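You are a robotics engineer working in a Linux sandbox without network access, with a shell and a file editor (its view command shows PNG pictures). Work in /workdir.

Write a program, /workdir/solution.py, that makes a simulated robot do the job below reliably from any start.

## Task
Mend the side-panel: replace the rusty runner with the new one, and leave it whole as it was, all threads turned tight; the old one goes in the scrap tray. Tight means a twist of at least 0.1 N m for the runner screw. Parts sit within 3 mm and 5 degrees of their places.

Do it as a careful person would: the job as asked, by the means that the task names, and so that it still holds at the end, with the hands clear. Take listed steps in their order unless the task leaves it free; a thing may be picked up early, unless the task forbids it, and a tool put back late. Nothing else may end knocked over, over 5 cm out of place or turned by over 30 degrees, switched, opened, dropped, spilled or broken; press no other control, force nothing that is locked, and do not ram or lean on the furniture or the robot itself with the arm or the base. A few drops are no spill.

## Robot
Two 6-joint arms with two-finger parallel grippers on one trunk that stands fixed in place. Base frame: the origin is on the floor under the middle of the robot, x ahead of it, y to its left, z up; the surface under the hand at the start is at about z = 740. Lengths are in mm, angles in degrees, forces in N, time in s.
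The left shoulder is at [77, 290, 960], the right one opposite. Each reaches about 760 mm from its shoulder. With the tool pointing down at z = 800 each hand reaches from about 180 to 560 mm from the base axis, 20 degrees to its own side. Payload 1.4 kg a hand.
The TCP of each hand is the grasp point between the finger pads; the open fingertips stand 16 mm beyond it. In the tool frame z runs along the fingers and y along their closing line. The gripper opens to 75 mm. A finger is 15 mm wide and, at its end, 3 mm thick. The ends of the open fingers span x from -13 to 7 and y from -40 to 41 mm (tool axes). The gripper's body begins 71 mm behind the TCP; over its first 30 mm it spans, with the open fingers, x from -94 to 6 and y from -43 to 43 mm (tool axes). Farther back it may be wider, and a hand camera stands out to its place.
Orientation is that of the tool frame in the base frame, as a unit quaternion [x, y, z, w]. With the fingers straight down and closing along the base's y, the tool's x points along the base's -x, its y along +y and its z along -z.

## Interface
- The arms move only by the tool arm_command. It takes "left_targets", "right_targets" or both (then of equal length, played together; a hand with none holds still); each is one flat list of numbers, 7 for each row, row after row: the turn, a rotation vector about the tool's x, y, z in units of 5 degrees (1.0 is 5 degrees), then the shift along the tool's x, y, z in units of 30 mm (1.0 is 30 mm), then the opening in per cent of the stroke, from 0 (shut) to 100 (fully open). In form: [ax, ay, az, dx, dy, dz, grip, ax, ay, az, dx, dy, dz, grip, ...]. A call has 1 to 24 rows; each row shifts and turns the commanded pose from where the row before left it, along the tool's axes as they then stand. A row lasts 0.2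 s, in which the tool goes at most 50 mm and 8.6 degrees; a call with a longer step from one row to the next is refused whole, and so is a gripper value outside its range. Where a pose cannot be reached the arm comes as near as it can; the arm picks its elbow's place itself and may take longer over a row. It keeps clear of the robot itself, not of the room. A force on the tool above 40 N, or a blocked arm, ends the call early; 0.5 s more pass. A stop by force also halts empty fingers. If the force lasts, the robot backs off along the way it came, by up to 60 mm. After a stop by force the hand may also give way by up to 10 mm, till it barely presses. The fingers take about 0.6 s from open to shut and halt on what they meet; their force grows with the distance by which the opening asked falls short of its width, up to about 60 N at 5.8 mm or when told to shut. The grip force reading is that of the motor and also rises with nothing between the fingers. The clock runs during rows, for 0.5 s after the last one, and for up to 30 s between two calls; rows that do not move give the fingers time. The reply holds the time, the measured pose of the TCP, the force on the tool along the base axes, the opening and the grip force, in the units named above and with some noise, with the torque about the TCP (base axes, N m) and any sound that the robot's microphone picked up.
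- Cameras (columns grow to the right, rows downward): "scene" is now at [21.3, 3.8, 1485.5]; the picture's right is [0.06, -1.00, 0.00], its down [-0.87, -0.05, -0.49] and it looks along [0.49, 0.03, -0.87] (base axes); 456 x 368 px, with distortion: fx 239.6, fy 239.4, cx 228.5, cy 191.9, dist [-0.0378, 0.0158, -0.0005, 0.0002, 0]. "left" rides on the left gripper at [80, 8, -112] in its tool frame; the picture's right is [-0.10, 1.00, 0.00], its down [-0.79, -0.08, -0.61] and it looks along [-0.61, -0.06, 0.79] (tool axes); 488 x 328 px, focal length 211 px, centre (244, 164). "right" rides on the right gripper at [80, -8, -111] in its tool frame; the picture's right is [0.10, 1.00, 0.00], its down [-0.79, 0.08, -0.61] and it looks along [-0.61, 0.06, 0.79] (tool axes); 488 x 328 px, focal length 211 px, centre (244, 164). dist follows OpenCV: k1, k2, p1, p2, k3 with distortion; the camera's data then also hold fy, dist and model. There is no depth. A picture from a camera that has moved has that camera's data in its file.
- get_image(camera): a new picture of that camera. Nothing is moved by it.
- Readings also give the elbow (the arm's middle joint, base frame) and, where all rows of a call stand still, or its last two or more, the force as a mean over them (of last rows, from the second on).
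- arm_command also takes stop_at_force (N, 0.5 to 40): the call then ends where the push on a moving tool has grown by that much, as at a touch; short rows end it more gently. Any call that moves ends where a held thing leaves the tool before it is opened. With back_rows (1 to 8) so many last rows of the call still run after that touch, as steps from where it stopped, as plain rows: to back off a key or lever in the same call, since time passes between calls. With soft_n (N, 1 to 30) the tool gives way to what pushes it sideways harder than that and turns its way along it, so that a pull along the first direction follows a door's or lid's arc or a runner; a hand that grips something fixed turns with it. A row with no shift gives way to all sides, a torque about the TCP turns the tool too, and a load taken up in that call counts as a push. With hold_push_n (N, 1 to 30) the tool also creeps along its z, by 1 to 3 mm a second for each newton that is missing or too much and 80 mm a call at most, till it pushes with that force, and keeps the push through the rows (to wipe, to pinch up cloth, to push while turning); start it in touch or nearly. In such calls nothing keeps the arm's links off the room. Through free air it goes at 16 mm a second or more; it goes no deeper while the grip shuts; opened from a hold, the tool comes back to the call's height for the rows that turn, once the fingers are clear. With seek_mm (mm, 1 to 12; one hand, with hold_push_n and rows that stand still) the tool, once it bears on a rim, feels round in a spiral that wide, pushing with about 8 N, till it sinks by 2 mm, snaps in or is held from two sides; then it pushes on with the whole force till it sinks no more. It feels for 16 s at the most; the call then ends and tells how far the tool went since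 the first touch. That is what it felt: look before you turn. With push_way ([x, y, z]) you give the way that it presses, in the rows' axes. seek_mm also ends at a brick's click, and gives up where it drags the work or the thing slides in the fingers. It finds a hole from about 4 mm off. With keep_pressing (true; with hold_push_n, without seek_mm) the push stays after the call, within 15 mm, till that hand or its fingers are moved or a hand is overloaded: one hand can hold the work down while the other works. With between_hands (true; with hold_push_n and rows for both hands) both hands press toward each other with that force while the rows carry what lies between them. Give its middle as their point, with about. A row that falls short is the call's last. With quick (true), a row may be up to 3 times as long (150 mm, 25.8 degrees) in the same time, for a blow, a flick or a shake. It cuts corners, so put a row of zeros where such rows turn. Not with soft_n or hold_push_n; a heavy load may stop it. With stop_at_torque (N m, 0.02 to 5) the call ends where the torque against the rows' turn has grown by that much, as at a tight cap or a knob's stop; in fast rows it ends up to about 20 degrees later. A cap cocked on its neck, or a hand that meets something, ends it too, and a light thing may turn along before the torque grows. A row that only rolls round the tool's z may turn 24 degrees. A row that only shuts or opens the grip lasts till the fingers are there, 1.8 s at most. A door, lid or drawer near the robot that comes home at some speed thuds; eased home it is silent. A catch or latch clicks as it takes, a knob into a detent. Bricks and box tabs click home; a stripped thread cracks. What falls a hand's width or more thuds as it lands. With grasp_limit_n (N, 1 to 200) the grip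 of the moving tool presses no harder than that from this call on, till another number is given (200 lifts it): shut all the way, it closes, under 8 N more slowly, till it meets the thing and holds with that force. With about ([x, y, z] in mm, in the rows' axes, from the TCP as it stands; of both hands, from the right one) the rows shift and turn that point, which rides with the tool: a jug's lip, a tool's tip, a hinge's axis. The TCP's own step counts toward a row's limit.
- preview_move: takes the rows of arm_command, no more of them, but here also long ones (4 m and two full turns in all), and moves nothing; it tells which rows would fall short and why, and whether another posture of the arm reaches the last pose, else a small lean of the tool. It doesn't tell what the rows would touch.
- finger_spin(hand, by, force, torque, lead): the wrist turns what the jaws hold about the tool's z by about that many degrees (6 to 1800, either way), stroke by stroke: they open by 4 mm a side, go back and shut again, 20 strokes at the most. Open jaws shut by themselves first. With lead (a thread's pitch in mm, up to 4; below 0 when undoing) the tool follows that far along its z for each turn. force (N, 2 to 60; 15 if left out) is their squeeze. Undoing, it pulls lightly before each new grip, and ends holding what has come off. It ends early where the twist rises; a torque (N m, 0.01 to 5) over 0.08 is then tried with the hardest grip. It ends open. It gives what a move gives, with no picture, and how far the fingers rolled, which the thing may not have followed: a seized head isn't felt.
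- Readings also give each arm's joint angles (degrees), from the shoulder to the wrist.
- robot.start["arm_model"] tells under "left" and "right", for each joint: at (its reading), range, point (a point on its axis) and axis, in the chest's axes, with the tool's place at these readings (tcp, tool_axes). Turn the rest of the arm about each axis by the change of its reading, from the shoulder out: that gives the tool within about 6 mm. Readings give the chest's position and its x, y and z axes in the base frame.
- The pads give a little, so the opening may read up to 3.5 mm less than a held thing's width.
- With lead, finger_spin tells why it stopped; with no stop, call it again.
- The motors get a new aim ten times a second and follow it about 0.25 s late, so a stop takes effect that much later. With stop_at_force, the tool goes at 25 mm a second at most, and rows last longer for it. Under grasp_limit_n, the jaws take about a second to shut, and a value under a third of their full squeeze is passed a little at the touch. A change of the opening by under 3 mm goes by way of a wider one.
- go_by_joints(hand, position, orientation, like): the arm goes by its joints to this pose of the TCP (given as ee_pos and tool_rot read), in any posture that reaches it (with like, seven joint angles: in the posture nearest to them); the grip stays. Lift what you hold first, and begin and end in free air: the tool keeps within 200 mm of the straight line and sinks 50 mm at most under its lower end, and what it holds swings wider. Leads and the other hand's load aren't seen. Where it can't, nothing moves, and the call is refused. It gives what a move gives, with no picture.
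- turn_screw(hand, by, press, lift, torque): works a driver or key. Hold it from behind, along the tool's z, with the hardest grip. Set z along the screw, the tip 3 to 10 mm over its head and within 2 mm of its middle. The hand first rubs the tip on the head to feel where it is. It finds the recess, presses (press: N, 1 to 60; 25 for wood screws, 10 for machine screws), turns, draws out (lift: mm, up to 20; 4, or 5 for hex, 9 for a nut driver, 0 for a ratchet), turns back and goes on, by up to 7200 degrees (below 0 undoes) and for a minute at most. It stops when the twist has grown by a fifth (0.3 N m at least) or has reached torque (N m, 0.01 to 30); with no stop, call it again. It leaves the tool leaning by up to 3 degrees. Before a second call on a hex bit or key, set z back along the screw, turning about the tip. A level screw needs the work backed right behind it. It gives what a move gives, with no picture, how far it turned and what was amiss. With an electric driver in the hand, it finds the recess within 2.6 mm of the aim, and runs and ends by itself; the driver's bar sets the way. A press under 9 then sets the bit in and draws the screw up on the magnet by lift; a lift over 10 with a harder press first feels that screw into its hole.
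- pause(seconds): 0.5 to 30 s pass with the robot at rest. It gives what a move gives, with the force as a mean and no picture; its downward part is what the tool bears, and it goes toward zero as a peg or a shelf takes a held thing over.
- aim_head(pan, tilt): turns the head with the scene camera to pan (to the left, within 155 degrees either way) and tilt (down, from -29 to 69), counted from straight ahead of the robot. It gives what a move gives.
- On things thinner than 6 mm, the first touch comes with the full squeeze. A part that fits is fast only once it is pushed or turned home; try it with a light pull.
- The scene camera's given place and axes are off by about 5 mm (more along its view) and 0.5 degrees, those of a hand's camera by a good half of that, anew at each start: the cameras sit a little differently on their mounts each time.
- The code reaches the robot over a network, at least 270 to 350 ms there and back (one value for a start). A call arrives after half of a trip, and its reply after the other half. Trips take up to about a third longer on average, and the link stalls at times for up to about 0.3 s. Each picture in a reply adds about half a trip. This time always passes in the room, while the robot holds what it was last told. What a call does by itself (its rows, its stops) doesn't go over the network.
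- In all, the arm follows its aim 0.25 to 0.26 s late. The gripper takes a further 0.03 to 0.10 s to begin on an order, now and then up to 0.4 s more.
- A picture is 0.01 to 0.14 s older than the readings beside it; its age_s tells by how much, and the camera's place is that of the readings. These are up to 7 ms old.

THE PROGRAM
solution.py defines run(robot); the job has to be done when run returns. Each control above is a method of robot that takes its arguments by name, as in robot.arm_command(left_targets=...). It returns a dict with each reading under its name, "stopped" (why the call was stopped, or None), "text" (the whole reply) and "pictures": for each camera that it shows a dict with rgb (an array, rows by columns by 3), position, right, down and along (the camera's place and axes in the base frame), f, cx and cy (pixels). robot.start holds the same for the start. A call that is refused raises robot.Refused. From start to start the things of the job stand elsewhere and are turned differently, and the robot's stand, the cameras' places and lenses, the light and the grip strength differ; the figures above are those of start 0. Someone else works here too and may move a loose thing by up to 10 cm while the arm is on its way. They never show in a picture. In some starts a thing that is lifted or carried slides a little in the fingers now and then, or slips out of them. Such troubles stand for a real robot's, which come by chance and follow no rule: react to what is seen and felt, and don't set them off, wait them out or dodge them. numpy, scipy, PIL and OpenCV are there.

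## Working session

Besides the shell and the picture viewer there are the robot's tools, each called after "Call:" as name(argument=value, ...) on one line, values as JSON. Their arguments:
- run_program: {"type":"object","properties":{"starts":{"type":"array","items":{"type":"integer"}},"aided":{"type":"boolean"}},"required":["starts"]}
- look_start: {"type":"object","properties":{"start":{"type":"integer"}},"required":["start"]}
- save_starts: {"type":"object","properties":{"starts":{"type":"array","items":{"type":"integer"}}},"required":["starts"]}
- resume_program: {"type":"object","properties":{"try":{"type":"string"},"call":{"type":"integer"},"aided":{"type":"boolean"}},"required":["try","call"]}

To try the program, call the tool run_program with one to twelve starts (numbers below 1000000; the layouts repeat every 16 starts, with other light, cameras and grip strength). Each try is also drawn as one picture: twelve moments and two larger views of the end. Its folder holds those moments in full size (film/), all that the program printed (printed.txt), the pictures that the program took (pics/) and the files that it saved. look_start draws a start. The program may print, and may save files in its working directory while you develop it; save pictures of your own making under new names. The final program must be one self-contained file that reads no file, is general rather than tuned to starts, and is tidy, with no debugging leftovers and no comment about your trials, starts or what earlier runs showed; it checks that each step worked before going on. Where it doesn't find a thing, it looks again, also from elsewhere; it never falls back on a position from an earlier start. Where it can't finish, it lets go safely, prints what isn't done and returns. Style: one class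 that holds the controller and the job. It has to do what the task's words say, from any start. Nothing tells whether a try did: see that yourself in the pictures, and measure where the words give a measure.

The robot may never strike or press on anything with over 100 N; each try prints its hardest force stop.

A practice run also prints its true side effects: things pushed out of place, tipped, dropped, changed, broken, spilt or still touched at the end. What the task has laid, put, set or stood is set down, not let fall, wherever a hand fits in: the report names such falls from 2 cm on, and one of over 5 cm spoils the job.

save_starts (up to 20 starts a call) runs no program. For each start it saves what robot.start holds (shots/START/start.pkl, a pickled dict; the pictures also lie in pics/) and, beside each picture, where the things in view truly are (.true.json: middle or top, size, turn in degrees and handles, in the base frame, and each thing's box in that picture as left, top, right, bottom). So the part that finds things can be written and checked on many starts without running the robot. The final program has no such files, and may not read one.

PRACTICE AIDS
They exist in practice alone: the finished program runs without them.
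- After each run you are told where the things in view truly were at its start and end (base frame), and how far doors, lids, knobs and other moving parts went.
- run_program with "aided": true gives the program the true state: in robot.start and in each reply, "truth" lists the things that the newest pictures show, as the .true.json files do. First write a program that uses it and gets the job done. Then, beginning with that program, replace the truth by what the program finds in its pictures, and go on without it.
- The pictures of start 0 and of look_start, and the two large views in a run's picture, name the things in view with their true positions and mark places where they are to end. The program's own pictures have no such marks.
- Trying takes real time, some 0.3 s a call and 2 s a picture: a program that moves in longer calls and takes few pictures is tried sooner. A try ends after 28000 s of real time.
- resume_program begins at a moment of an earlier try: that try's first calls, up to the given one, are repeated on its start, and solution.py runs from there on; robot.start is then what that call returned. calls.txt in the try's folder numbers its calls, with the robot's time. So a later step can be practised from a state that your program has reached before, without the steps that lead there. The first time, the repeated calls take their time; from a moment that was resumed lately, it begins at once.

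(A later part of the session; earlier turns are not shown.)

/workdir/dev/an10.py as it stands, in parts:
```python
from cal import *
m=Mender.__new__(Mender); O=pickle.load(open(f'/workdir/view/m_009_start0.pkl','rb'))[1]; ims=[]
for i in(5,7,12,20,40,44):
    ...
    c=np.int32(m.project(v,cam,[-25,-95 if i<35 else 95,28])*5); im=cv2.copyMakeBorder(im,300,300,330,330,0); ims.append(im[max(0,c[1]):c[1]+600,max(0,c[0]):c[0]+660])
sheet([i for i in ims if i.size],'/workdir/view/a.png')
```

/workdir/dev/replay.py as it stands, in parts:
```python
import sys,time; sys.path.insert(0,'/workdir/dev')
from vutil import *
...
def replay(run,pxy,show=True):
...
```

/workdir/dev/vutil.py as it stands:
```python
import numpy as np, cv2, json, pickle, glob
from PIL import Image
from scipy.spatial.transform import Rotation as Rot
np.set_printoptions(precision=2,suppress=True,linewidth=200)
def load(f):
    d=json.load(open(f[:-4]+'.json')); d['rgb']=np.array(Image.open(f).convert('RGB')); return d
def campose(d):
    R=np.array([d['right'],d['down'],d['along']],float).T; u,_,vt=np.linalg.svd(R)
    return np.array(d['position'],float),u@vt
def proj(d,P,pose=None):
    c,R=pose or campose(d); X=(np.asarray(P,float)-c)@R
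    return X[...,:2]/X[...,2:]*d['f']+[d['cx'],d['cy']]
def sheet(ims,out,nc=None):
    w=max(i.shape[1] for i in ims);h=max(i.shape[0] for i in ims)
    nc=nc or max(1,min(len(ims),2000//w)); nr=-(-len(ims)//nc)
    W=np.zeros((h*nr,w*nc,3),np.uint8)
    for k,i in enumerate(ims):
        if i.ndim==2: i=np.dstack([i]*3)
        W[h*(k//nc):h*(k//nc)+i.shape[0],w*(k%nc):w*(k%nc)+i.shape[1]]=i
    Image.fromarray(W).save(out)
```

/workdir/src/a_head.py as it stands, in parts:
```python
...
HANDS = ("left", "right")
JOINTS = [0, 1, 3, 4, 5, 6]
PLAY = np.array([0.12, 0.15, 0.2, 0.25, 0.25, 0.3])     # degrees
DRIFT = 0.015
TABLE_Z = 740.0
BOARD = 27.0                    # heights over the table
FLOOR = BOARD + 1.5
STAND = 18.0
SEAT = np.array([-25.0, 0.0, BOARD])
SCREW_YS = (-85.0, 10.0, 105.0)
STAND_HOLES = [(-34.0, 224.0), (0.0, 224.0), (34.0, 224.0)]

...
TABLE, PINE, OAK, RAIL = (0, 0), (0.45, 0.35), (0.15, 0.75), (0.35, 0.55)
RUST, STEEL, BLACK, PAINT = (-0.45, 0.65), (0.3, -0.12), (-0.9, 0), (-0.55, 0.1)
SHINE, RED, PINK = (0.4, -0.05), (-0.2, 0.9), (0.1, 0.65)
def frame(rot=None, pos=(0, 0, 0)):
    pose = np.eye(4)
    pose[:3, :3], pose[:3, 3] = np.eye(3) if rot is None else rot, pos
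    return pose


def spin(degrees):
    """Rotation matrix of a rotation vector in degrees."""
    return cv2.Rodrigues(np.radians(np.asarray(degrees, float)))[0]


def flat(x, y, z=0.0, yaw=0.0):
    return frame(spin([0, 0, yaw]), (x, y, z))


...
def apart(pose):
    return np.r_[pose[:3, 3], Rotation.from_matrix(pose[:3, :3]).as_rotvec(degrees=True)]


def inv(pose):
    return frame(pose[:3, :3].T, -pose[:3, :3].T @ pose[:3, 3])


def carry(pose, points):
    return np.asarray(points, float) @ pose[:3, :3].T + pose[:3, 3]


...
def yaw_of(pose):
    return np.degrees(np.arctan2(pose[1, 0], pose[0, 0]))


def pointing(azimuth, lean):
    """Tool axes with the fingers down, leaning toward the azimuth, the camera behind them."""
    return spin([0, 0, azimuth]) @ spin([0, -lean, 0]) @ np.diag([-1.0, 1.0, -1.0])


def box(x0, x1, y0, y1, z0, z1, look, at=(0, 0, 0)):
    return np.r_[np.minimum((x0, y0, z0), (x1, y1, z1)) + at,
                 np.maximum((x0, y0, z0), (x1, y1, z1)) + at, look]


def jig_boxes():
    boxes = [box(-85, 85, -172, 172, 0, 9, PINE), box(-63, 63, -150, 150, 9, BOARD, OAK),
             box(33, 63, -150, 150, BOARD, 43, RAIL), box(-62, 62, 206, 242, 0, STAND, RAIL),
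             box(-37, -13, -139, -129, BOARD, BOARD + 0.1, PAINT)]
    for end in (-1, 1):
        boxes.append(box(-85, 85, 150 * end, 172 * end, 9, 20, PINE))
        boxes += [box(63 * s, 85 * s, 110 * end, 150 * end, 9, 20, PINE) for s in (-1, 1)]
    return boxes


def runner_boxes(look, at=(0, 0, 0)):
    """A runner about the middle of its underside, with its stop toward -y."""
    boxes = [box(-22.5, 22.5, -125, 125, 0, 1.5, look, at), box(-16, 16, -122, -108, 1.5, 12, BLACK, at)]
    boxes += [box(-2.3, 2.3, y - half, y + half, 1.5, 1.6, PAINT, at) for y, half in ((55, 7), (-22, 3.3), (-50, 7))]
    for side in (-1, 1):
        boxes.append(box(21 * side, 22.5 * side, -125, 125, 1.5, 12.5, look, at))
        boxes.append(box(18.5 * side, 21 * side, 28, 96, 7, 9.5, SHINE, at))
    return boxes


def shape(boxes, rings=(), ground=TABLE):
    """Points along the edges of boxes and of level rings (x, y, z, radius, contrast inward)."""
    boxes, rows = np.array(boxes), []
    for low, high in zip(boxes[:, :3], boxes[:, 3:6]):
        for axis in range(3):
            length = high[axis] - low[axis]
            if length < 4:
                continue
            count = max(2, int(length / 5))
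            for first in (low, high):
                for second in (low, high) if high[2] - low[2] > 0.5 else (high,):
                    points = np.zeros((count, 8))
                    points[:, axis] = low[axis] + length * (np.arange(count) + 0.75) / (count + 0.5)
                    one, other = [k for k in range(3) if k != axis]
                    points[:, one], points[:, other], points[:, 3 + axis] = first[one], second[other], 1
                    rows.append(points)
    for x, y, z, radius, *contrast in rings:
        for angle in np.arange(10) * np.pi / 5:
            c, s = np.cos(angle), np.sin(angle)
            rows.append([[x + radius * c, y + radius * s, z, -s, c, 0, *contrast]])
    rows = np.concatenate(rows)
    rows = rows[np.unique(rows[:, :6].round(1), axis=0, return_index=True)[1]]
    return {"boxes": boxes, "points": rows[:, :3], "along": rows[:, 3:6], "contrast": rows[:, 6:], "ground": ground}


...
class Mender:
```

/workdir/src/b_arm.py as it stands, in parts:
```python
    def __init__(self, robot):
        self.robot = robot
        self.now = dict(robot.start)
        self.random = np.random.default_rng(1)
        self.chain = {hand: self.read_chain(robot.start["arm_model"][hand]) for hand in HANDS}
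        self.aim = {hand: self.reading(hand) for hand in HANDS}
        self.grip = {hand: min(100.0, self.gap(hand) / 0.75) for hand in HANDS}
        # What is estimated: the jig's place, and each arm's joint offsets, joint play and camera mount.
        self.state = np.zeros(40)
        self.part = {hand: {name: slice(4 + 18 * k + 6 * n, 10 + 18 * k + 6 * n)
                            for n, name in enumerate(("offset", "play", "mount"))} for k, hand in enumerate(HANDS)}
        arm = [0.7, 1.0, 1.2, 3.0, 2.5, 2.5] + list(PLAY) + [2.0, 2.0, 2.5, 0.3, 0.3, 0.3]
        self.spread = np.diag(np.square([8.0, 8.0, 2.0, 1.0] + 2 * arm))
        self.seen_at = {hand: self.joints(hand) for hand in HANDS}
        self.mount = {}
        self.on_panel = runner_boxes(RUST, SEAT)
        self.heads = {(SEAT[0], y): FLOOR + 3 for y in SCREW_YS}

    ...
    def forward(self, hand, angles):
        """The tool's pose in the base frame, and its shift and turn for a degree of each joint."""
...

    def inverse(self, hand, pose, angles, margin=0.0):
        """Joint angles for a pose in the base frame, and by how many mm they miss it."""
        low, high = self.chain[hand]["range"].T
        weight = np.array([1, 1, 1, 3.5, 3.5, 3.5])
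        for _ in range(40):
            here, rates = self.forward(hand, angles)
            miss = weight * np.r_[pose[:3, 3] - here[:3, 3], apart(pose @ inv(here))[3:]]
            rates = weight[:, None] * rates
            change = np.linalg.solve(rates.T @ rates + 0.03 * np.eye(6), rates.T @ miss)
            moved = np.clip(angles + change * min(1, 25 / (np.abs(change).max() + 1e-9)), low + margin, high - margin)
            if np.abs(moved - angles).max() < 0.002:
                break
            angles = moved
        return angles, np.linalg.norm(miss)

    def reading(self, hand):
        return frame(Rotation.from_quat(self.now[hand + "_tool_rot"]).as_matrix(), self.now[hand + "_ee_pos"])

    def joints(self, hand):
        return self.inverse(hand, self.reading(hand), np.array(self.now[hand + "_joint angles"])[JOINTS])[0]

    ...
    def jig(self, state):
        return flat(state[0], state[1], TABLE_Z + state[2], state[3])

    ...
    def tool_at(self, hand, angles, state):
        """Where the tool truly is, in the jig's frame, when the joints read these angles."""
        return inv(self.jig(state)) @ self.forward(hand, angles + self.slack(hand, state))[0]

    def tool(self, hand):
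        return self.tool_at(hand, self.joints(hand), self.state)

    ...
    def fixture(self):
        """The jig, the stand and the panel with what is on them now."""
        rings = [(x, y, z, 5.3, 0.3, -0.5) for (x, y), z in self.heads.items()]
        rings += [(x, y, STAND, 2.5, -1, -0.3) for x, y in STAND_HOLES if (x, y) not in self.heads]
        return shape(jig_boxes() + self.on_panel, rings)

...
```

```bash
cd /workdir; python3 - <<'EOF'
s=open('src/a_head.py').read()
s=s.replace("BOARD = 27.0 ","BOARD = 27.3 ").replace("FLOOR = BOARD + 1.5","FLOOR = BOARD + 1.3").replace("STAND = 18.0","STAND = 19.3")
s=s.replace("[(-34.0, 224.0), (0.0, 224.0), (34.0, 224.0)]","[(-35.0, 224.9), (0.0, 224.9), (35.0, 224.9)]")
a=s.index("def jig_boxes"); b=s.index("def shape")
s=s[:a]+'''def jig_boxes():
    boxes = [box(-85, 85, -172, 172, 1, 8.8, PINE), box(-63, 63, -150, 150, 8.8, BOARD, OAK),
             box(33, 63, -150, 150, BOARD, 42, RAIL), box(-61.8, 61.8, 206.7, 243.1, 1, STAND, RAIL),
             box(-36.5, -13.5, -138.7, -129.3, BOARD, BOARD + 0.1, PAINT)]
    for end in (-1, 1):
        boxes.append(box(-85, 85, 150 * end, 172 * end, 8.8, 20.2, PINE))
        boxes += [box(63 * s, 85 * s, 110 * end, 150 * end, 8.8, 20.2, PINE) for s in (-1, 1)]
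    return boxes


def runner_boxes(look, at=(0, 0, 0)):
    """A runner about the middle of its underside, with its stop toward -y."""
    boxes = [box(-22.1, 22.1, -125, 125, 0, 1.3, look, at), box(-13.4, 13.4, -123.4, -108.4, 1.3, 10, BLACK, at)]
    boxes += [box(-2.1, 2.1, y - half, y + half, 1.3, 1.4, PAINT, at) for y, half in ((55, 7.1), (-22, 3.6), (-50, 7.1))]
    for side in (-1, 1):
        boxes.append(box(20.8 * side, 22.1 * side, -125, 125, 1.3, 10.8, look, at))
        boxes.append(box(17.5 * side, 20.8 * side, 28, 96, 8.7, 9.6, SHINE, at))
    return boxes


'''+s[b:]
s=s.replace("PLAY = np.array([0.12, 0.15, 0.2, 0.25, 0.25, 0.3])     # degrees\nDRIFT = 0.015","PLAY = np.array([0.12, 0.12, 0.15, 0.22, 0.25, 0.3])     # degrees\nDRIFT = 0.006")
open('src/a_head.py','w').write(s)
s=open('src/b_arm.py').read()
a=s.index("        # What is estimated"); b=s.index("        self.seen_at = {")
s=s[:a]+'''        # Estimated: the jig's place, and each arm's joint offsets, joint play, overall bias and camera mount.
        names = ("offset", "play", "bias", "mount")
        self.part = {hand: {name: slice(4 + 24 * k + 6 * n, 10 + 24 * k + 6 * n) for n, name in enumerate(names)}
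                     for k, hand in enumerate(HANDS)}
        arm = np.r_[1.0, 1.3, 1.0, 3.5, 1.8, 1.8, PLAY, 14, 8, 8, 0.7, 1.3, 1.0, 2.5, 2.5, 2.5, 0.4, 0.3, 0.3]
        self.state, self.spread = np.zeros(52), np.diag(np.r_[6.0, 6.0, 1.0, 0.5, arm, arm] ** 2)
'''+s[b:]
s=s.replace('''        return inv(self.jig(state)) @ self.forward(hand, angles + self.slack(hand, state))[0]
''','''        pose, bias = self.forward(hand, angles + self.slack(hand, state))[0], state[self.part[hand]["bias"]]
        return inv(self.jig(state)) @ frame(spin(bias[3:]) @ pose[:3, :3], pose[:3, 3] + bias[:3])

    def angles_for(self, hand, pose, angles):
        """What the joints read when the tool truly has this pose in the jig's frame, and the miss in mm."""
        pose, bias = self.jig(self.state) @ pose, self.state[self.part[hand]["bias"]]
        slack = self.slack(hand, self.state)
        angles, miss = self.inverse(hand, frame(spin(-bias[3:]) @ pose[:3, :3], pose[:3, 3] - bias[:3]), angles + slack)
        return angles - slack, miss
''')
s=s.replace("def inverse(self, hand, pose, angles, margin=0.0):","def inverse(self, hand, pose, angles):").replace("low + margin, high - margin","low - 8, high + 8")
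s=s.replace("5.3, 0.3, -0.5)","5.3, 0.3, -0.5)").replace("STAND, 2.5,","STAND, 2.6,").replace("FLOOR + 3 for","FLOOR + 2.7 for")
open('src/b_arm.py','w').write(s)
EOF
cat > src/d_move.py <<'EOF'
    # ------------------------------------------------------------------ moving

    def call(self, name, **arguments):
        reply = getattr(self.robot, name)(**arguments)
        self.now.update(reply)
        return reply

    def look(self, hand, held=()):
        return self.take_in(hand, self.call("get_image", camera=hand)["pictures"][hand], held)

    def send(self, hand, path, **options):
        """Plays one row for each (pose as read, opening in mm); longer steps are split. Tells why it stopped."""
        rows, aim = [], self.aim[hand]
        for pose, gap in path:
            step = apart(inv(aim) @ pose)
            count = int(np.ceil(max(np.linalg.norm(step[:3]) / 48, np.linalg.norm(step[3:]) / 8.4, 1e-3)))
            for k in range(count):
                shift = spin(-step[3:] * k / count) @ step[:3] / count
                rows.append([*step[3:] / count / 5, *shift / 30, min(100.0, gap / 0.75)])
            aim = pose
        self.aim[hand], self.grip[hand] = path[-1]
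        for first in range(0, len(rows), 24):
            numbers = [float(number) for row in rows[first:first + 24] for number in row]
            stopped = self.call("arm_command", **{hand + "_targets": numbers}, **options)["stopped"]
            if stopped:
                self.aim[hand] = self.reading(hand)
                return stopped
        return None

    def as_read(self, hand, poses):
        """What the readings will be at each of these poses in the jig's frame."""
        angles, read = self.joints(hand), []
        for pose in poses:
            angles = self.angles_for(hand, pose, angles)[0]
            read.append(self.forward(hand, angles)[0])
        return read

    def follow(self, hand, poses, gap=None, **options):
        gaps = np.broadcast_to(self.grip[hand] if gap is None else gap, len(poses))
        return self.send(hand, list(zip(self.as_read(hand, poses), gaps)), **options)

    def squeeze(self, hand, gap):
        return self.send(hand, [(self.aim[hand], gap)])

    @staticmethod
    def placed(rot, point, at):
        """The tool's pose with these axes that brings its own point to a place."""
        return frame(rot, np.asarray(at, float) - rot @ point)

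EOF
sed -i 's/self.grip = {hand: min(100.0, self.gap(hand) \/ 0.75) for hand in HANDS}/self.grip = {hand: self.gap(hand) for hand in HANDS}/' src/b_arm.py
cat > dev/tail.py <<'EOF'

import pickle, time
np.set_printoptions(precision=2,suppress=True,linewidth=200)
class Dev(Mender):
    def __init__(s,robot):
        s.log=[('start',robot.start)]; s.out=open('out.txt','w'); s.n=0; s.truth={}; s.views=[]; s.t0=time.time()
        Mender.__init__(s,robot); s.note(robot.start)
    def note(s,r):
        for t in r.get('truth') or []:
            if 'centre' in t: s.truth[t['name']]=t
    def call(s,name,**k):
        s.n+=1; r=Mender.call(s,name,**k); s.log.append((name,r)); s.note(r)
        if r.get('stopped'): s.say('STOPPED',r['stopped'])
        return r
    def say(s,*a): print(f"#{s.n} t={s.now['time_s']:.0f}",*a,file=s.out,flush=True)
    def take_in(s,h,*a,**k):
        v=Mender.take_in(s,h,*a,**k); s.views.append(dict(n=s.n,hand=h,camera=v['camera'],tool=s.tool(h),score=v['score'],rgb=v['rgb'],gap=s.gap(h)))
        if s.loud or not v['found'] or v['score'][2]: s.say('look',h[0],'%.0f/%d w%g'%v['score'],v['found'],v['step'].round(1))
        return v
    loud=False
    def screws(s): return [(t['centre'],t['yaw'],t['tilt'],t['foot_top_z']) for t in s.now.get('truth',[]) if t['name']=='runner screw']
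    def keep(s):
        "snapshot of the controller for a resumed run"
        pickle.dump({k:v for k,v in s.__dict__.items() if k not in('robot','log','out','views','now','t0')},open(f'keep{s.n}.pkl','wb'))
    def load(s,f): s.__dict__.update(pickle.load(open('/workdir/runs/'+f,'rb')))
    def ft(s,h): return np.array(s.now[h+'_ft_force']),np.array(s.now[h+'_wrist_torque'])
def run(robot):
    m=Dev(robot)
    try: job(m)
    finally: pickle.dump(m.log,open('log.pkl','wb')); pickle.dump(m.views,open('views.pkl','wb')); print('real s',round(time.time()-m.t0))
def setup(m):
    m.state[:2]=m.truth['oak side-panel']['centre'][:2]
    for h in HANDS: m.take_in(h,m.robot.start['pictures'][h])
EOF
cat > dev/mk.sh <<'EOF'
#!/bin/bash
cd /workdir; cat src/[a-x]_*.py dev/tail.py dev/$1.py > solution.py; python3 -c "import ast;ast.parse(open('/workdir/solution.py').read())"
EOF
chmod +x dev/mk.sh
cat > dev/e8.py <<'EOF'
def job(m):
    setup(m); m.loud=True; h='right'; TIP=np.array([2,0,16.])
    m.send('left',[(frame(pointing(0,20),[300,330,930]),75)])
    S=np.array([-25,-85,FLOOR]); az0=28
    for dz,da,ln in((110,0,15),(50,-60,15),(40,60,15),(30,0,25),(25,0,12)):
        m.follow(h,[m.placed(pointing(az0+da,ln),TIP,S+[0,0,dz])],19); m.look(h)
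    m.say(m.state,np.sqrt(np.diag(m.spread))); m.keep()
    R=pointing(az0,12); rng=np.random.default_rng(0)
    def P(d,R=R): return m.placed(R,TIP,T+d)
    for name in 'ABCDE':
        E=[]
        for i in range(8):
            T=S+[0,0,25]+np.r_[rng.normal(0,1.5,2),0]
            if name=='A': path=[P([0,0,z]) for z in(15,30,30,20,10,0)]
            if name=='B': path=[P([0,0,z]) for z in(15,30,30,25,20,16,12,9,6,4,2,0)]
            side=np.array([-np.sin(np.radians(az0)),np.cos(np.radians(az0)),0]); rad=np.array([side[1],-side[0],0]); up=np.array([0,0,1.])
            if name=='C': path=[P(up*15),P(up*30+side*20),P(up*30+side*20),P(up*20+side*8),P(up*10),P(up*0)]
            if name=='D':
                q0=m.angles_for(h,P(up*0),m.joints(h))[0]; dq=np.array([2,-3,-3,3,3,3.])
                path=[m.tool_at(h,q0+k*dq,m.state) for k in(.5,1,1,.66,.33,0)]
            if name=='E':
                q0=m.angles_for(h,P(up*0),m.joints(h))[0]; dq=np.array([2,-3,-3,3,3,3.])
                path=[m.tool_at(h,q0+k*dq,m.state) for k in(.5,1,1,1,0)]
            m.follow(h,path); E.append(np.r_[carry(m.tool(h),TIP)-T,m.joints(h)-m.angles_for(h,P([0,0,0]),m.joints(h))[0]])
        E=np.array(E); m.say(name,'mean',E.mean(0),'sd',E[1:].std(0))
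        m.look(h)
EOF
dev/mk.sh e8; cd dev; python3 - <<'EOF' | tail -32
from replay import *
m,V=replay('009_start0',(440,-20),False)
for h in HANDS:
    print(h,[ (np.linalg.norm(v['step']).round(1).item(),v['score'][2]) if v['score'][2] else np.linalg.norm(v['step']).round(1).item() for v in V if v['hand']==h]); print(m.state[m.part[h]['offset'].start:m.part[h]['mount'].stop]); print(np.sqrt(np.diag(m.spread))[m.part[h]['mount']])
print(np.round([v['score'][0]/v['score'][1] for v in V],2))
EOF
```

```text
left [8.5, 1.5, 1.2, 2.7, 1.8, 0.2, 1.7, 1.5, 1.5, 0.5, 0.6, 0.5, 2.6, 0.2, 1.9, 1.8, 1.8, 0.2, 0.8, 1.1, 2.1, 0.1, 1.1, 1.0, 1.2, 0.9, 0.3, 1.3, 1.0, 0.5, 1.8, 1.6, 1.3, 0.3, 1.2, 2.4]
[-0.23  0.5   0.36  3.72 -1.63 -0.53  0.13 -0.04  0.01 -0.1  -0.18 -0.13 21.51 -0.7  -1.5  -0.15 -0.66 -0.34  0.05 -1.08  0.85  0.34 -0.07 -0.04]
[0.66 1.07 0.78 0.08 0.2  0.24]
right [5.2, 4.6, 17.9, (31.6, 0.7), 9.1, 0.3, 9.8, 7.3, 1.9, 0.1, 1.6, 6.8, 4.0, 1.0, 5.7, 2.5, 4.9, 0.5, 2.9, 0.4, 0.6, 0.4, 1.6, 2.9, 1.0, 0.8, 2.0, 1.4, 0.9, 0.4, 1.0, 1.2, 3.1, 0.7, 1.2, 1.3]
[  0.21   0.24   1.09  -6.11   0.98  -0.94  -0.06  -0.02  -0.02  -0.04   0.17   0.21 -17.31  -1.98   6.85   0.56  -0.19  -0.07  -0.39   0.78  -4.45   0.23  -0.05  -0.09]
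[0.67 1.17 0.77 0.08 0.2  0.24]
[0.76 0.72 0.7  0.64 0.47 0.66 0.66 0.54 0.67 0.62 0.61 0.67 0.66 0.66 0.67 0.56 0.63 0.63 0.63 0.64 0.69 0.66 0.62 0.64 0.66 0.66 0.66 0.66 0.68 0.56 0.56 0.64 0.65 0.67 0.67 0.66 0.61 0.7  0.7
 0.59 0.7  0.7  0.63 0.59 0.67 0.67 0.58 0.59 0.66 0.67 0.63 0.69 0.65 0.65 0.58 0.68 0.68 0.68 0.63 0.64 0.7  0.71 0.53 0.66 0.65 0.65 0.71 0.68 0.64 0.64 0.62 0.7 ]
```

Call:
run_program(starts=[0], aided=true)

```text
start 0: the program ran to its end; ended at 119 s after 56 calls; force stops 0; side effects: none; picture: runs/010_start0/film.png
truly, at the start (base frame, mm): runner middle [450.0, -258.0, 746.0], turned 176.0 degrees; runner screw middle [415.0, 85.0, 765.0], turned -90.0 degrees; runner screw middle [415.0, -10.0, 765.0], turned -90.0 degrees; runner screw middle [415.0, -105.0, 765.0], turned -90.0 degrees; rusty runner middle [415.0, -20.0, 773.0], turned -90.0 degrees; scrap tray top [433.0, 336.0, 744.0], turned 6.0 degrees; oak side-panel middle [440.0, -20.0, 766.0], turned -90.0 degrees; scrap tray middle [433.0, 336.0, 754.0], turned 6.0 degrees; electric cross screwdriver middle [591.0, -21.0, 899.0], turned -111.0 degrees; cross screwdriver middle [394.0, -402.0, 755.0], turned -34.0 degrees; tool block middle [590.0, -21.0, 775.0], turned -111.0 degrees
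truly, at the end (base frame, mm): runner middle [450.0, -258.0, 746.0], turned 176.0 degrees; runner screw middle [415.0, 85.0, 765.0], turned -90.0 degrees; runner screw middle [415.0, -10.0, 765.0], turned -90.0 degrees; runner screw middle [415.0, -105.0, 765.0], turned -90.0 degrees; rusty runner middle [415.0, -20.0, 773.0], turned -90.0 degrees; scrap tray top [433.0, 336.0, 744.0], turned 6.0 degrees; oak side-panel middle [440.0, -20.0, 766.0], turned -90.0 degrees; tool block middle [590.0, -21.0, 775.0], turned -111.0 degrees; electric cross screwdriver middle [591.0, -21.0, 899.0], turned -111.0 degrees; scrap tray middle [433.0, 336.0, 754.0], turned 6.0 degrees; cross screwdriver middle [394.0, -402.0, 755.0], turned -34.0 degrees; leaflet middle [722.0, 334.0, 873.0], turned -84.0 degrees
truly, parts that move: way bar (green end pushed in: it drives in; red: o slides from -5 (shut) to 5 (open) mm: -5 at the start, -5 to -5 on the way, -5 at the end; electric cross screwdriver shaft turns from 0 (shut) to 360 (open) degrees: -0 at the start, -0 to -0 on the way, -0 at the end
real s 111
```

```bash
cd /workdir; cat runs/010_start0/out.txt
```

```text
#3 t=5 look r 784/1158 w0 True [-2.7 -2.5 -1.9]
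#5 t=9 look r 380/572 w0 True [-2.7  0.  -0.7]
#7 t=14 look r 240/440 w0 True [ 1.9 -2.8 -0. ]
#9 t=18 look r 662/1052 w0 True [-0.  -1.7  0.3]
#11 t=20 look r 645/957 w0 True [ 0.1 -0.6 -0.2]
#11 t=20 [441.31 -20.74  -0.09   0.13  -0.22   0.7    0.25   2.08  -0.97  -0.37  -0.     0.01   0.01   0.01  -0.02  -0.01  11.08   2.32  -1.23  -0.13   0.86  -0.1    0.26   0.19   0.29   0.06  -0.02  -0.01
  -0.03   0.15   0.57  -5.39  -0.04  -0.99  -0.07   0.01   0.01   0.01   0.11   0.02 -18.19  -1.01   7.1   -0.06  -0.98   0.07   0.4   -0.05  -2.6    0.24  -0.11  -0.13] [5.23 4.51 0.99 0.44 0.82 0.99 0.91 1.42 0.84 1.13 0.12 0.12 0.15 0.22 0.25 0.3  7.63 5.61 5.59 0.65 1.15 0.91 2.44 2.45 2.46 0.4  0.3  0.3  0.5  0.49 0.62 0.69 0.59 0.61 0.08 0.08 0.12 0.14 0.14
 0.15 6.4  5.02 3.42 0.54 0.69 0.55 0.82 1.64 1.36 0.18 0.23 0.25]
#19 t=38 A mean [ 3.6   1.72  7.13 -0.08 -0.73 -0.49  0.3  -0.16 -0.05] sd [0.32 0.43 0.37 0.06 0.08 0.1  0.08 0.04 0.08]
#20 t=38 look r 663/989 w0 True [-0.1  0.6  0.2]
#28 t=66 B mean [ 3.17  3.24  6.69  0.09 -0.57 -0.66  0.37 -0.21  0.07] sd [0.26 0.74 0.48 0.11 0.08 0.11 0.1  0.06 0.1 ]
#29 t=66 look r 660/993 w0 True [ 0.2 -0.6 -0.2]
#37 t=84 C mean [ 3.27  5.66  6.71  0.42 -0.38 -1.    0.45  0.03  0.6 ] sd [0.46 0.39 0.51 0.05 0.08 0.16 0.14 0.05 0.05]
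#38 t=84 look r 654/999 w0 True [-0.9  1.2 -0.1]
#46 t=102 D mean [ 3.4   4.26  6.17  0.39 -0.36 -0.9   0.42  0.35  0.53] sd [0.3  0.3  0.67 0.05 0.18 0.24 0.24 0.1  0.13]
#47 t=102 look r 658/999 w0 True [-0.  -0.   0.2]
#55 t=118 E mean [ 4.7   4.7   7.95  0.34 -0.63 -0.85  0.22  0.26  0.4 ] sd [0.48 0.67 1.19 0.1  0.26 0.22 0.15 0.08 0.14]
#56 t=118 look r 657/989 w0 True [-1.2 -0.1 -1.9]
```

```bash
cd /workdir; cat > dev/e9.py <<'EOF'
TIP=np.array([2,0,16.])
def up(P,z): return flat(0,0,z)@P
def drop(m,h,P,gap=None,extra=0):
    Q=frame(P[:3,:3],P[:3,3]-m.lag)
    m.follow(h,[up(Q,z) for z in(15,28,28,18,9,-extra)],gap)
def about(P,S,deg,dz=0): return flat(*S[:2],dz,deg)@flat(*-S[:2])@P
def job(m):
    setup(m); h='right'; m.lag=np.array([3,1.5,6.])
    m.send('left',[(frame(pointing(0,20),[300,330,930]),75)])
    S=np.array([-25,-85,FLOOR]); az0=28; ln=14; half=60
    for dz,da,l in((110,0,15),(40,60,15),(30,0,25),(30,-60,15)):
        m.follow(h,[m.placed(pointing(az0+da,l),TIP,S+[0,0,dz])],20); m.look(h)
    R=pointing(az0-half,ln)
    for i in range(2):
        drop(m,h,m.placed(R,TIP,S+[0,0,14])); m.look(h); e=carry(m.tool(h),TIP)-S-[0,0,14]; m.lag+=e; m.say('hover',e,m.lag)
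    for k in range(7):
        drop(m,h,m.placed(R,TIP,S),20,5); m.look(h); e=carry(m.tool(h),TIP)-S; m.lag[:2]+=.7*e[:2]; m.say('land',e,*m.ft(h))
        m.squeeze(h,0); m.look(h); m.say('grip',carry(inv(m.tool(h)),S+[0,0,2]),m.gap(h),m.now[h+'_grasp_force'],m.screws()[-1:])
        P=m.tool(h); m.keep()
        m.follow(h,[about(P,S,a,-3) for a in np.arange(1,16)*2*half/15]); m.look(h)
        m.say('turned',carry(inv(m.tool(h)),S+[0,0,2]),round(yaw_of(m.tool(h)@inv(P)),1),m.gap(h),*m.ft(h),m.screws()[-1:])
        m.squeeze(h,20); P=m.tool(h)
        m.follow(h,[up(P,8),up(P,16)]+[about(P,S,-a,20) for a in np.arange(1,16)*2*half/15])
EOF
dev/mk.sh e9
```

```text
(no output)
```

Call:
run_program(starts=[0], aided=true)

```text
start 0: the program ran to its end; ended at 140 s after 69 calls; force stops 0; side effects: none; picture: runs/011_start0/film.png
truly, at the start (base frame, mm): runner middle [450.0, -258.0, 746.0], turned 176.0 degrees; runner screw middle [415.0, 85.0, 765.0], turned -90.0 degrees; runner screw middle [415.0, -10.0, 765.0], turned -90.0 degrees; runner screw middle [415.0, -105.0, 765.0], turned -90.0 degrees; rusty runner middle [415.0, -20.0, 773.0], turned -90.0 degrees; scrap tray top [433.0, 336.0, 744.0], turned 6.0 degrees; oak side-panel middle [440.0, -20.0, 766.0], turned -90.0 degrees; scrap tray middle [433.0, 336.0, 754.0], turned 6.0 degrees; electric cross screwdriver middle [591.0, -21.0, 899.0], turned -111.0 degrees; cross screwdriver middle [394.0, -402.0, 755.0], turned -34.0 degrees; tool block middle [590.0, -21.0, 775.0], turned -111.0 degrees
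truly, at the end (base frame, mm): runner middle [450.0, -258.0, 746.0], turned 176.0 degrees; runner screw middle [415.0, 85.0, 765.0], turned -90.0 degrees; runner screw middle [415.0, -10.0, 765.0], turned -90.0 degrees; runner screw middle [415.0, -105.0, 768.0], turned 23.0 degrees; rusty runner middle [415.0, -20.0, 773.0], turned -90.0 degrees; scrap tray top [433.0, 336.0, 744.0], turned 6.0 degrees; oak side-panel middle [440.0, -20.0, 766.0], turned -90.0 degrees; electric cross screwdriver shaft middle [590.0, -21.0, 795.0], turned to -0.0 degrees (shut 0.0, open 360.0); tool block middle [590.0, -21.0, 775.0], turned -111.0 degrees; way bar (green end pushed in: it drives in; red: o middle [595.0, -23.0, 848.0], slid to -5.0 (shut -5.0, open 5.0); electric cross screwdriver middle [591.0, -21.0, 899.0], turned -111.0 degrees; scrap tray middle [433.0, 336.0, 754.0], turned 6.0 degrees; cross screwdriver middle [394.0, -402.0, 755.0], turned -34.0 degrees; leaflet middle [722.0, 334.0, 873.0], turned -84.0 degrees
truly, parts that move: way bar (green end pushed in: it drives in; red: o slides from -5 (shut) to 5 (open) mm: -5 at the start, -5 to -5 on the way, -5 at the end; electric cross screwdriver shaft turns from 0 (shut) to 360 (open) degrees: -0 at the start, -0 to -0 on the way, -0 at the end
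real s 189
```

```bash
cd /workdir; cat runs/011_start0/out.txt; cat > dev/vw.py <<'EOF'
import sys; sys.path.insert(0,'/workdir/dev')
from vutil import *
# vw.py run scale halfw halfh n1 n2 ... : crops about the fingertips of the views taken at these calls (a:b = range)
V=pickle.load(open(f'/workdir/runs/{sys.argv[1]}/views.pkl','rb')); k=float(sys.argv[2]); w,h=int(sys.argv[3]),int(sys.argv[4]); ims=[]
for a in sys.argv[5:]:
    lo,hi=(a.split(':')+[a])[:2]
    for v in V:
        if int(lo)<=v['n']<=int(hi):
            im=v['rgb'][max(0,136-h):136+h,max(0,244-w):244+w]; im=cv2.resize(im,None,fx=k,fy=k,interpolation=cv2.INTER_CUBIC)
            cv2.putText(im,f"{v['n']}{v['hand'][0]}",(3,14),0,.5,(0,255,0),1); ims.append(im)
sheet(ims,'/workdir/view/a.png')
EOF
python3 dev/vw.py 011_start0 4 40 30 10:70
```

```text
#11 t=20 hover [-1.08  1.55  0.58] [1.92 3.05 6.58]
#13 t=23 hover [1.23 0.02 0.95] [3.15 3.06 7.52]
#15 t=26 land [1.54 0.28 3.47] [-1.8 -1.4  7. ] [-0.06  0.02 -0.02]
#17 t=29 grip [ 3.49  0.81 17.23] 9.1 60.1 [([415.0, -105.0, 765.0], -90.0, 0, [758.0, 773.0])]
#19 t=34 turned [ 3.49  0.83 17.86] 119.4 9.1 [-2.7 -1.1  0.1] [-0.02 -0.06 -0.01] [([415.0, -105.0, 766.0], 28.0, 0, [758.0, 773.0])]
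#23 t=44 land [-0.27 -0.63  3.46] [-0.7 -1.   6.1] [-0.06  0.06 -0.03]
#25 t=46 grip [ 2.57  0.83 17.51] 9.1 59.9 [([415.0, -105.0, 766.0], 28.0, 0, [758.0, 773.0])]
#27 t=51 turned [ 2.25  0.76 18.09] 119.4 9.1 [-1.3 -0.1  1.1] [ 0.05 -0.02 -0.02] [([415.0, -105.0, 766.0], 148.0, 0, [759.0, 774.0])]
#31 t=60 land [-0.61 -0.24  3.43] [-0.8 -0.3  5.4] [-0.09  0.05 -0.04]
#33 t=63 grip [ 1.95  0.49 17.62] 9.4 59.8 [([415.0, -105.0, 766.0], 148.0, 0, [759.0, 774.0])]
#35 t=68 turned [ 1.62  0.75 18.25] 119.5 9.4 [-4.  -0.8  0.2] [ 0.04 -0.16 -0.03] [([415.0, -105.0, 766.0], -92.0, 0, [759.0, 774.0])]
#39 t=77 land [-0.01  1.54  3.41] [-0.7 -0.3  5.7] [-0.02  0.02 -0.04]
#41 t=80 grip [ 1.37  0.67 17.75] 9.1 60.3 [([415.0, -105.0, 766.0], -92.0, 0, [759.0, 774.0])]
#43 t=85 turned [ 0.81  0.61 18.51] 119.5 9.1 [-2.6 -1.4  0. ] [ 0.11 -0.06 -0.05] [([415.0, -105.0, 767.0], 26.0, 0, [759.0, 774.0])]
#47 t=94 land [-1.17  1.27  3.35] [-1.7 -1.7  6.9] [ 0.    0.02 -0.06]
#49 t=96 grip [ 0.87  0.64 17.76] 9.4 60.1 [([415.0, -105.0, 767.0], 26.0, 0, [759.0, 774.0])]
#51 t=101 turned [ 0.84  0.47 18.21] 119.2 9.4 [-2.1 -0.2 -0.9] [-0.08  0.02  0.  ] [([415.0, -105.0, 767.0], 146.0, 0, [760.0, 775.0])]
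#55 t=110 land [-0.11  0.55  3.22] [-1.7 -1.2  6.7] [-0.05  0.03 -0.06]
#57 t=112 grip [ 2.05  0.66 17.19] 9.5 60.0 [([415.0, -105.0, 767.0], 146.0, 0, [760.0, 775.0])]
#59 t=117 turned [ 1.45  0.63 17.97] 119.2 9.5 [ 0.  -0.1  1.1] [ 0.   -0.1  -0.04] [([415.0, -105.0, 767.0], -95.0, 0, [760.0, 775.0])]
#63 t=126 land [-0.53  0.83  3.4 ] [-0.6  0.9  5.5] [-0.02  0.06 -0.02]
#65 t=128 grip [ 1.54  0.46 17.76] 9.4 60.3 [([415.0, -105.0, 767.0], -95.0, 0, [760.0, 775.0])]
#67 t=133 turned [ 1.09  0.67 18.23] 119.5 9.4 [-3.  -1.1  0.4] [-0.03 -0.11 -0.04] [([415.0, -105.0, 768.0], 24.0, 0, [760.0, 775.0])]
```

View /workdir/view/a.png

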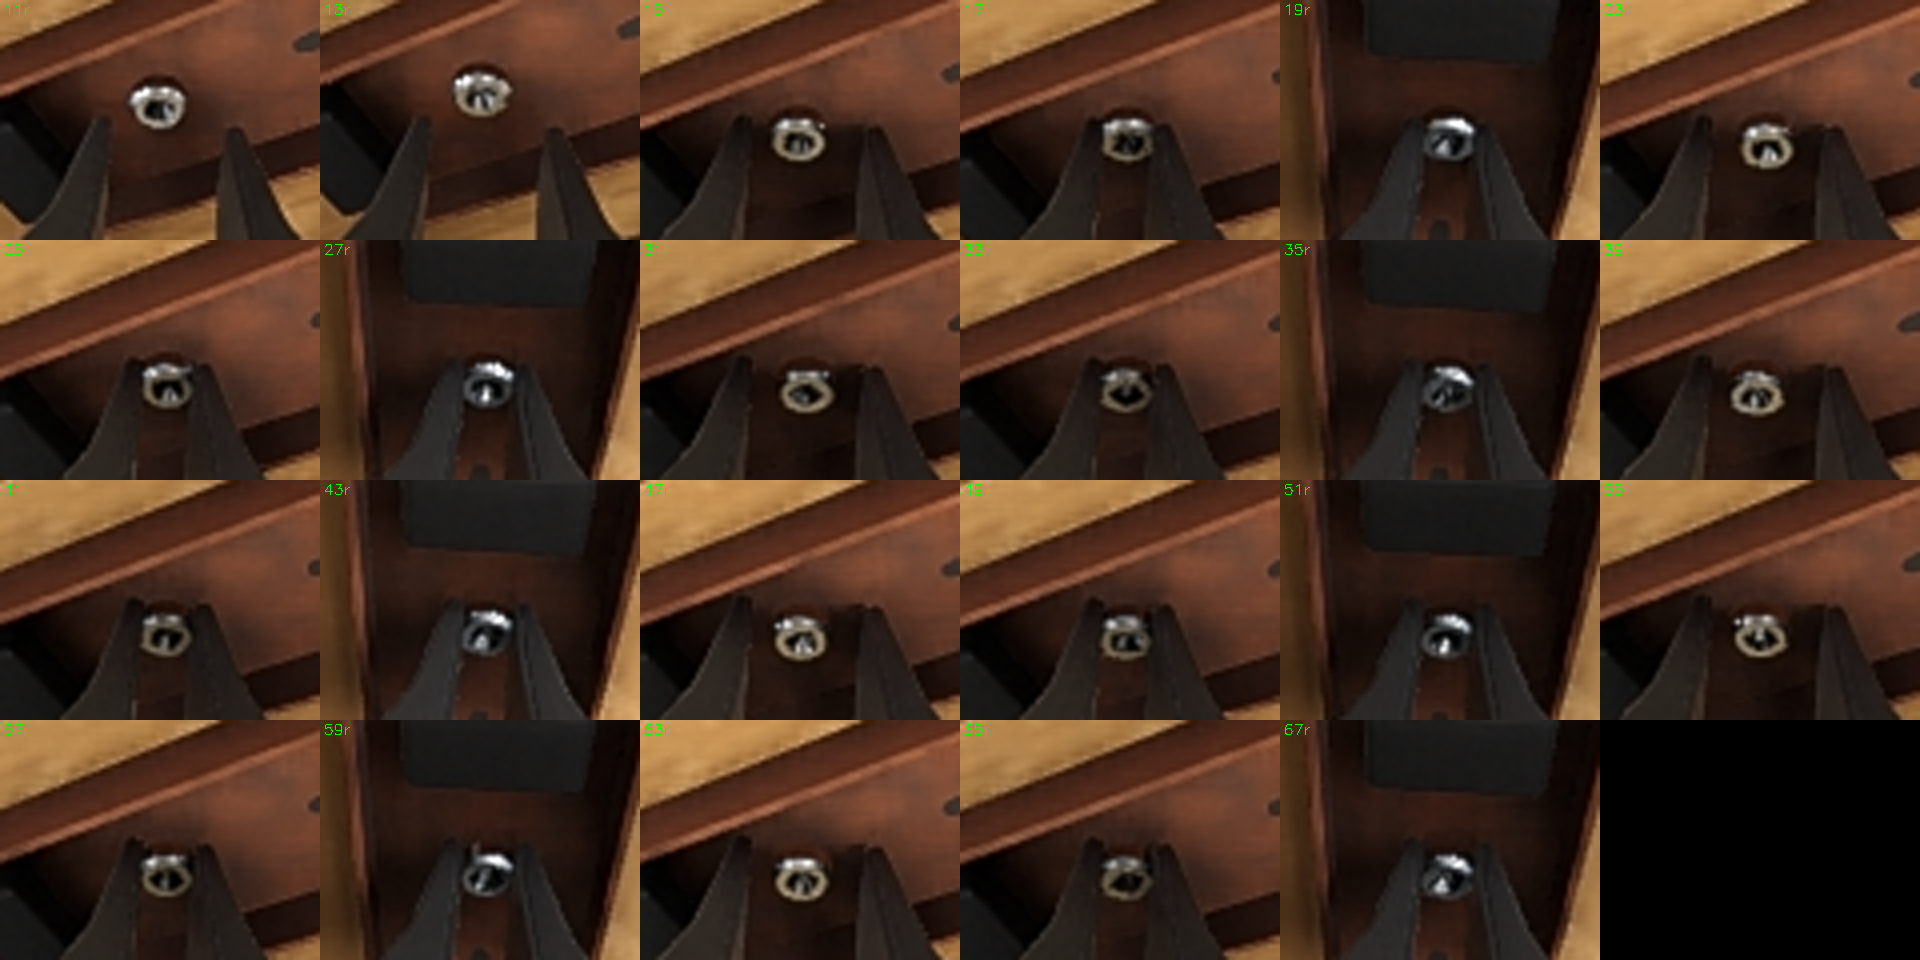

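```bash
cd /workdir; python3 - <<'EOF'
s=open('src/d_move.py').read()
s=s.replace("""        rows, aim = [], self.aim[hand]
""","""        rows, aim, scale = [], self.aim[hand], 3 if options.get("quick") else 1
""").replace("np.linalg.norm(step[3:]) / 8.4, 1e-3)))","np.linalg.norm(step[3:]) / 8.4, 1e-3) / scale))")
open('src/d_move.py','w').write(s)
s=open('dev/e9.py').read()
open('dev/e10.py','w').write(s[:s.index('def job')]+'''def job(m):
    m.load('011_start0/keep65.pkl'); h='right'; S=np.array([-25,-85,FLOOR]); az0=28; ln=14; half=85
    P=m.tool(h); m.follow(h,[about(P,S,a,-3) for a in np.linspace(0,145,19)[1:]]); m.look(h)
    fix=np.zeros(3); first=True
    for k in range(17):
        A=m.placed(pointing(az0-half,ln),TIP,S+[0,0,-2]); n=9 if k<9 else 7
        out=[about(A,S,a) for a in np.linspace(0,2*half,n+1)]
        back=[flat(*fix*i/n)@p for i,p in enumerate(out[::-1])][1:]
        path=([] if first else out[1:]+[out[-1]]); gaps=[0]*len(path)
        path+=[out[-1]]+back+[back[-1]]*2; gaps+=[20]*(n+2)+[0]; first=False
        m.follow(h,path,gaps,quick=True)
        if k%4==0: m.look(h)
        e=carry(m.tool(h),TIP)-S; fix[:2]-=.6*e[:2]; m.keep()
        m.say(e,fix,m.gap(h),m.ft(h)[0],m.screws()[-1:],m.now.get('sound',''))
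        if m.gap(h)<5: break
    m.look(h)
''')
EOF
dev/mk.sh e10
```

```text
(no output)
```

Call:
resume_program(try="011_start0", call=65, aided=true)

```text
start 0: the program ran to its end; ended at 229 s after 25 calls; force stops 0; side effects: runner screw is still touched; picture: runs/012_start0/film.png
truly, at the start (base frame, mm): runner middle [450.0, -258.0, 746.0], turned 176.0 degrees; runner screw middle [415.0, 85.0, 765.0], turned -90.0 degrees; runner screw middle [415.0, -10.0, 765.0], turned -90.0 degrees; runner screw middle [415.0, -105.0, 765.0], turned -90.0 degrees; rusty runner middle [415.0, -20.0, 773.0], turned -90.0 degrees; scrap tray top [433.0, 336.0, 744.0], turned 6.0 degrees; oak side-panel middle [440.0, -20.0, 766.0], turned -90.0 degrees; scrap tray middle [433.0, 336.0, 754.0], turned 6.0 degrees; electric cross screwdriver middle [591.0, -21.0, 899.0], turned -111.0 degrees; cross screwdriver middle [394.0, -402.0, 755.0], turned -34.0 degrees; tool block middle [590.0, -21.0, 775.0], turned -111.0 degrees
truly, at the end (base frame, mm): runner middle [450.0, -258.0, 746.0], turned 176.0 degrees; runner screw middle [415.0, 85.0, 765.0], turned -90.0 degrees; runner screw middle [415.0, -10.0, 765.0], turned -90.0 degrees; runner screw middle [415.0, -105.0, 771.0], turned 41.0 degrees; rusty runner middle [415.0, -20.0, 773.0], turned -90.0 degrees; scrap tray top [433.0, 336.0, 744.0], turned 6.0 degrees; oak side-panel middle [440.0, -20.0, 766.0], turned -90.0 degrees; tool block middle [590.0, -21.0, 775.0], turned -111.0 degrees; scrap tray middle [433.0, 336.0, 754.0], turned 6.0 degrees; electric cross screwdriver middle [591.0, -21.0, 899.0], turned -111.0 degrees; cross screwdriver middle [394.0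, -402.0, 755.0], turned -34.0 degrees; leaflet middle [722.0, 334.0, 873.0], turned -84.0 degrees
truly, parts that move: electric cross screwdriver shaft turns from 0 (shut) to 360 (open) degrees: -0 at the start, -0 to -0 on the way, -0 at the end; way bar (green end pushed in: it drives in; red: o slides from -5 (shut) to 5 (open) mm: -5 at the start, -5 to -5 on the way, -5 at the end
real s 226
```

```bash
cd /workdir; cat runs/012_start0/out.txt; python3 dev/vw.py 012_start0 4 40 30 10:170
```

```text
#69 t=138 [-1.86  1.93  3.53] [ 1.12 -1.16  0.  ] 9.4 [-0.3 -0.8  1.3] [([415.0, -105.0, 768.0], 48.0, 0, [760.0, 775.0])] 
#70 t=145 [-1.35  0.77  3.8 ] [ 1.93 -1.62  0.  ] 9.4 [-2.7 -0.9  1.5] [([415.0, -105.0, 768.0], -141.0, 0, [761.0, 776.0])] 
#71 t=151 [-1.03  0.41  3.77] [ 2.55 -1.87  0.  ] 9.5 [-1.4 -0.5  1.8] [([415.0, -105.0, 769.0], 29.0, 0, [761.0, 776.0])] 
#72 t=156 [-1.23  0.52  3.47] [ 3.29 -2.18  0.  ] 9.4 [-0.6  0.   1.6] [([415.0, -105.0, 769.0], -163.0, 0, [762.0, 777.0])] 
#74 t=162 [-1.04  0.53  3.6 ] [ 3.91 -2.5   0.  ] 9.4 [-2.  -1.9  1.2] [([415.0, -105.0, 770.0], 6.0, 0, [762.0, 777.0])] 
#75 t=169 [-0.4  -0.19  3.54] [ 4.14 -2.39  0.  ] 9.5 [-1.4 -0.5  0.4] [([415.0, -105.0, 770.0], 176.0, 0, [763.0, 778.0])] 
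#76 t=174 [-0.4   0.02  3.54] [ 4.38 -2.4   0.  ] 9.5 [-2.8 -1.4  1.4] [([415.0, -105.0, 771.0], -16.0, 0, [763.0, 778.0])] 
#77 t=180 [-0.42  0.13  3.61] [ 4.64 -2.48  0.  ] 9.4 [-1.5  0.1  1.4] [([415.0, -105.0, 771.0], 152.0, 0, [764.0, 779.0])] 
#79 t=186 [-0.32 -0.34  3.4 ] [ 4.83 -2.27  0.  ] 9.4 [-2.  -0.6  0.5] [([415.0, -105.0, 771.0], -72.0, 0, [764.0, 779.0])] 
#80 t=192 [-0.48 -0.12  3.35] [ 5.12 -2.2   0.  ] 9.4 [-3.4 -0.6  0.9] [([415.0, -105.0, 771.0], -71.0, 0, [764.0, 779.0])] 
#81 t=197 [-0.46  0.09  3.48] [ 5.39 -2.25  0.  ] 9.4 [-1.7  0.1  0.9] [([415.0, -105.0, 771.0], -71.0, 0, [764.0, 779.0])] 
#82 t=202 [ 0.3  -1.1   3.69] [ 5.21 -1.59  0.  ] 9.4 [-2.9 -0.1  0.7] [([415.0, -105.0, 771.0], -70.0, 0, [764.0, 779.0])] 
#84 t=206 [-0.52  0.03  3.52] [ 5.52 -1.61  0.  ] 9.4 [-2.5 -0.9  0.6] [([415.0, -105.0, 771.0], -71.0, 0, [764.0, 779.0])] 
#85 t=213 [-1.09  0.15  3.45] [ 6.17 -1.69  0.  ] 9.5 [-1.9  0.   1.4] [([415.0, -105.0, 771.0], -88.0, 0, [764.0, 779.0])] 
#86 t=218 [-1.02  0.36  3.43] [ 6.78 -1.91  0.  ] 9.4 [-2.6 -0.4  1.7] [([415.0, -105.0, 771.0], 40.0, 0, [764.0, 779.0])] 
#87 t=222 [-0.06 -0.75  3.33] [ 6.82 -1.46  0.  ] 9.4 [-2.9 -0.5  1.7] [([415.0, -105.0, 771.0], 41.0, 0, [764.0, 779.0])] 
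#89 t=227 [-0.63  0.17  3.67] [ 7.2  -1.56  0.  ] 9.4 [-2.5 -0.6  2.3] [([415.0, -105.0, 771.0], 41.0, 0, [764.0, 779.0])] 
```

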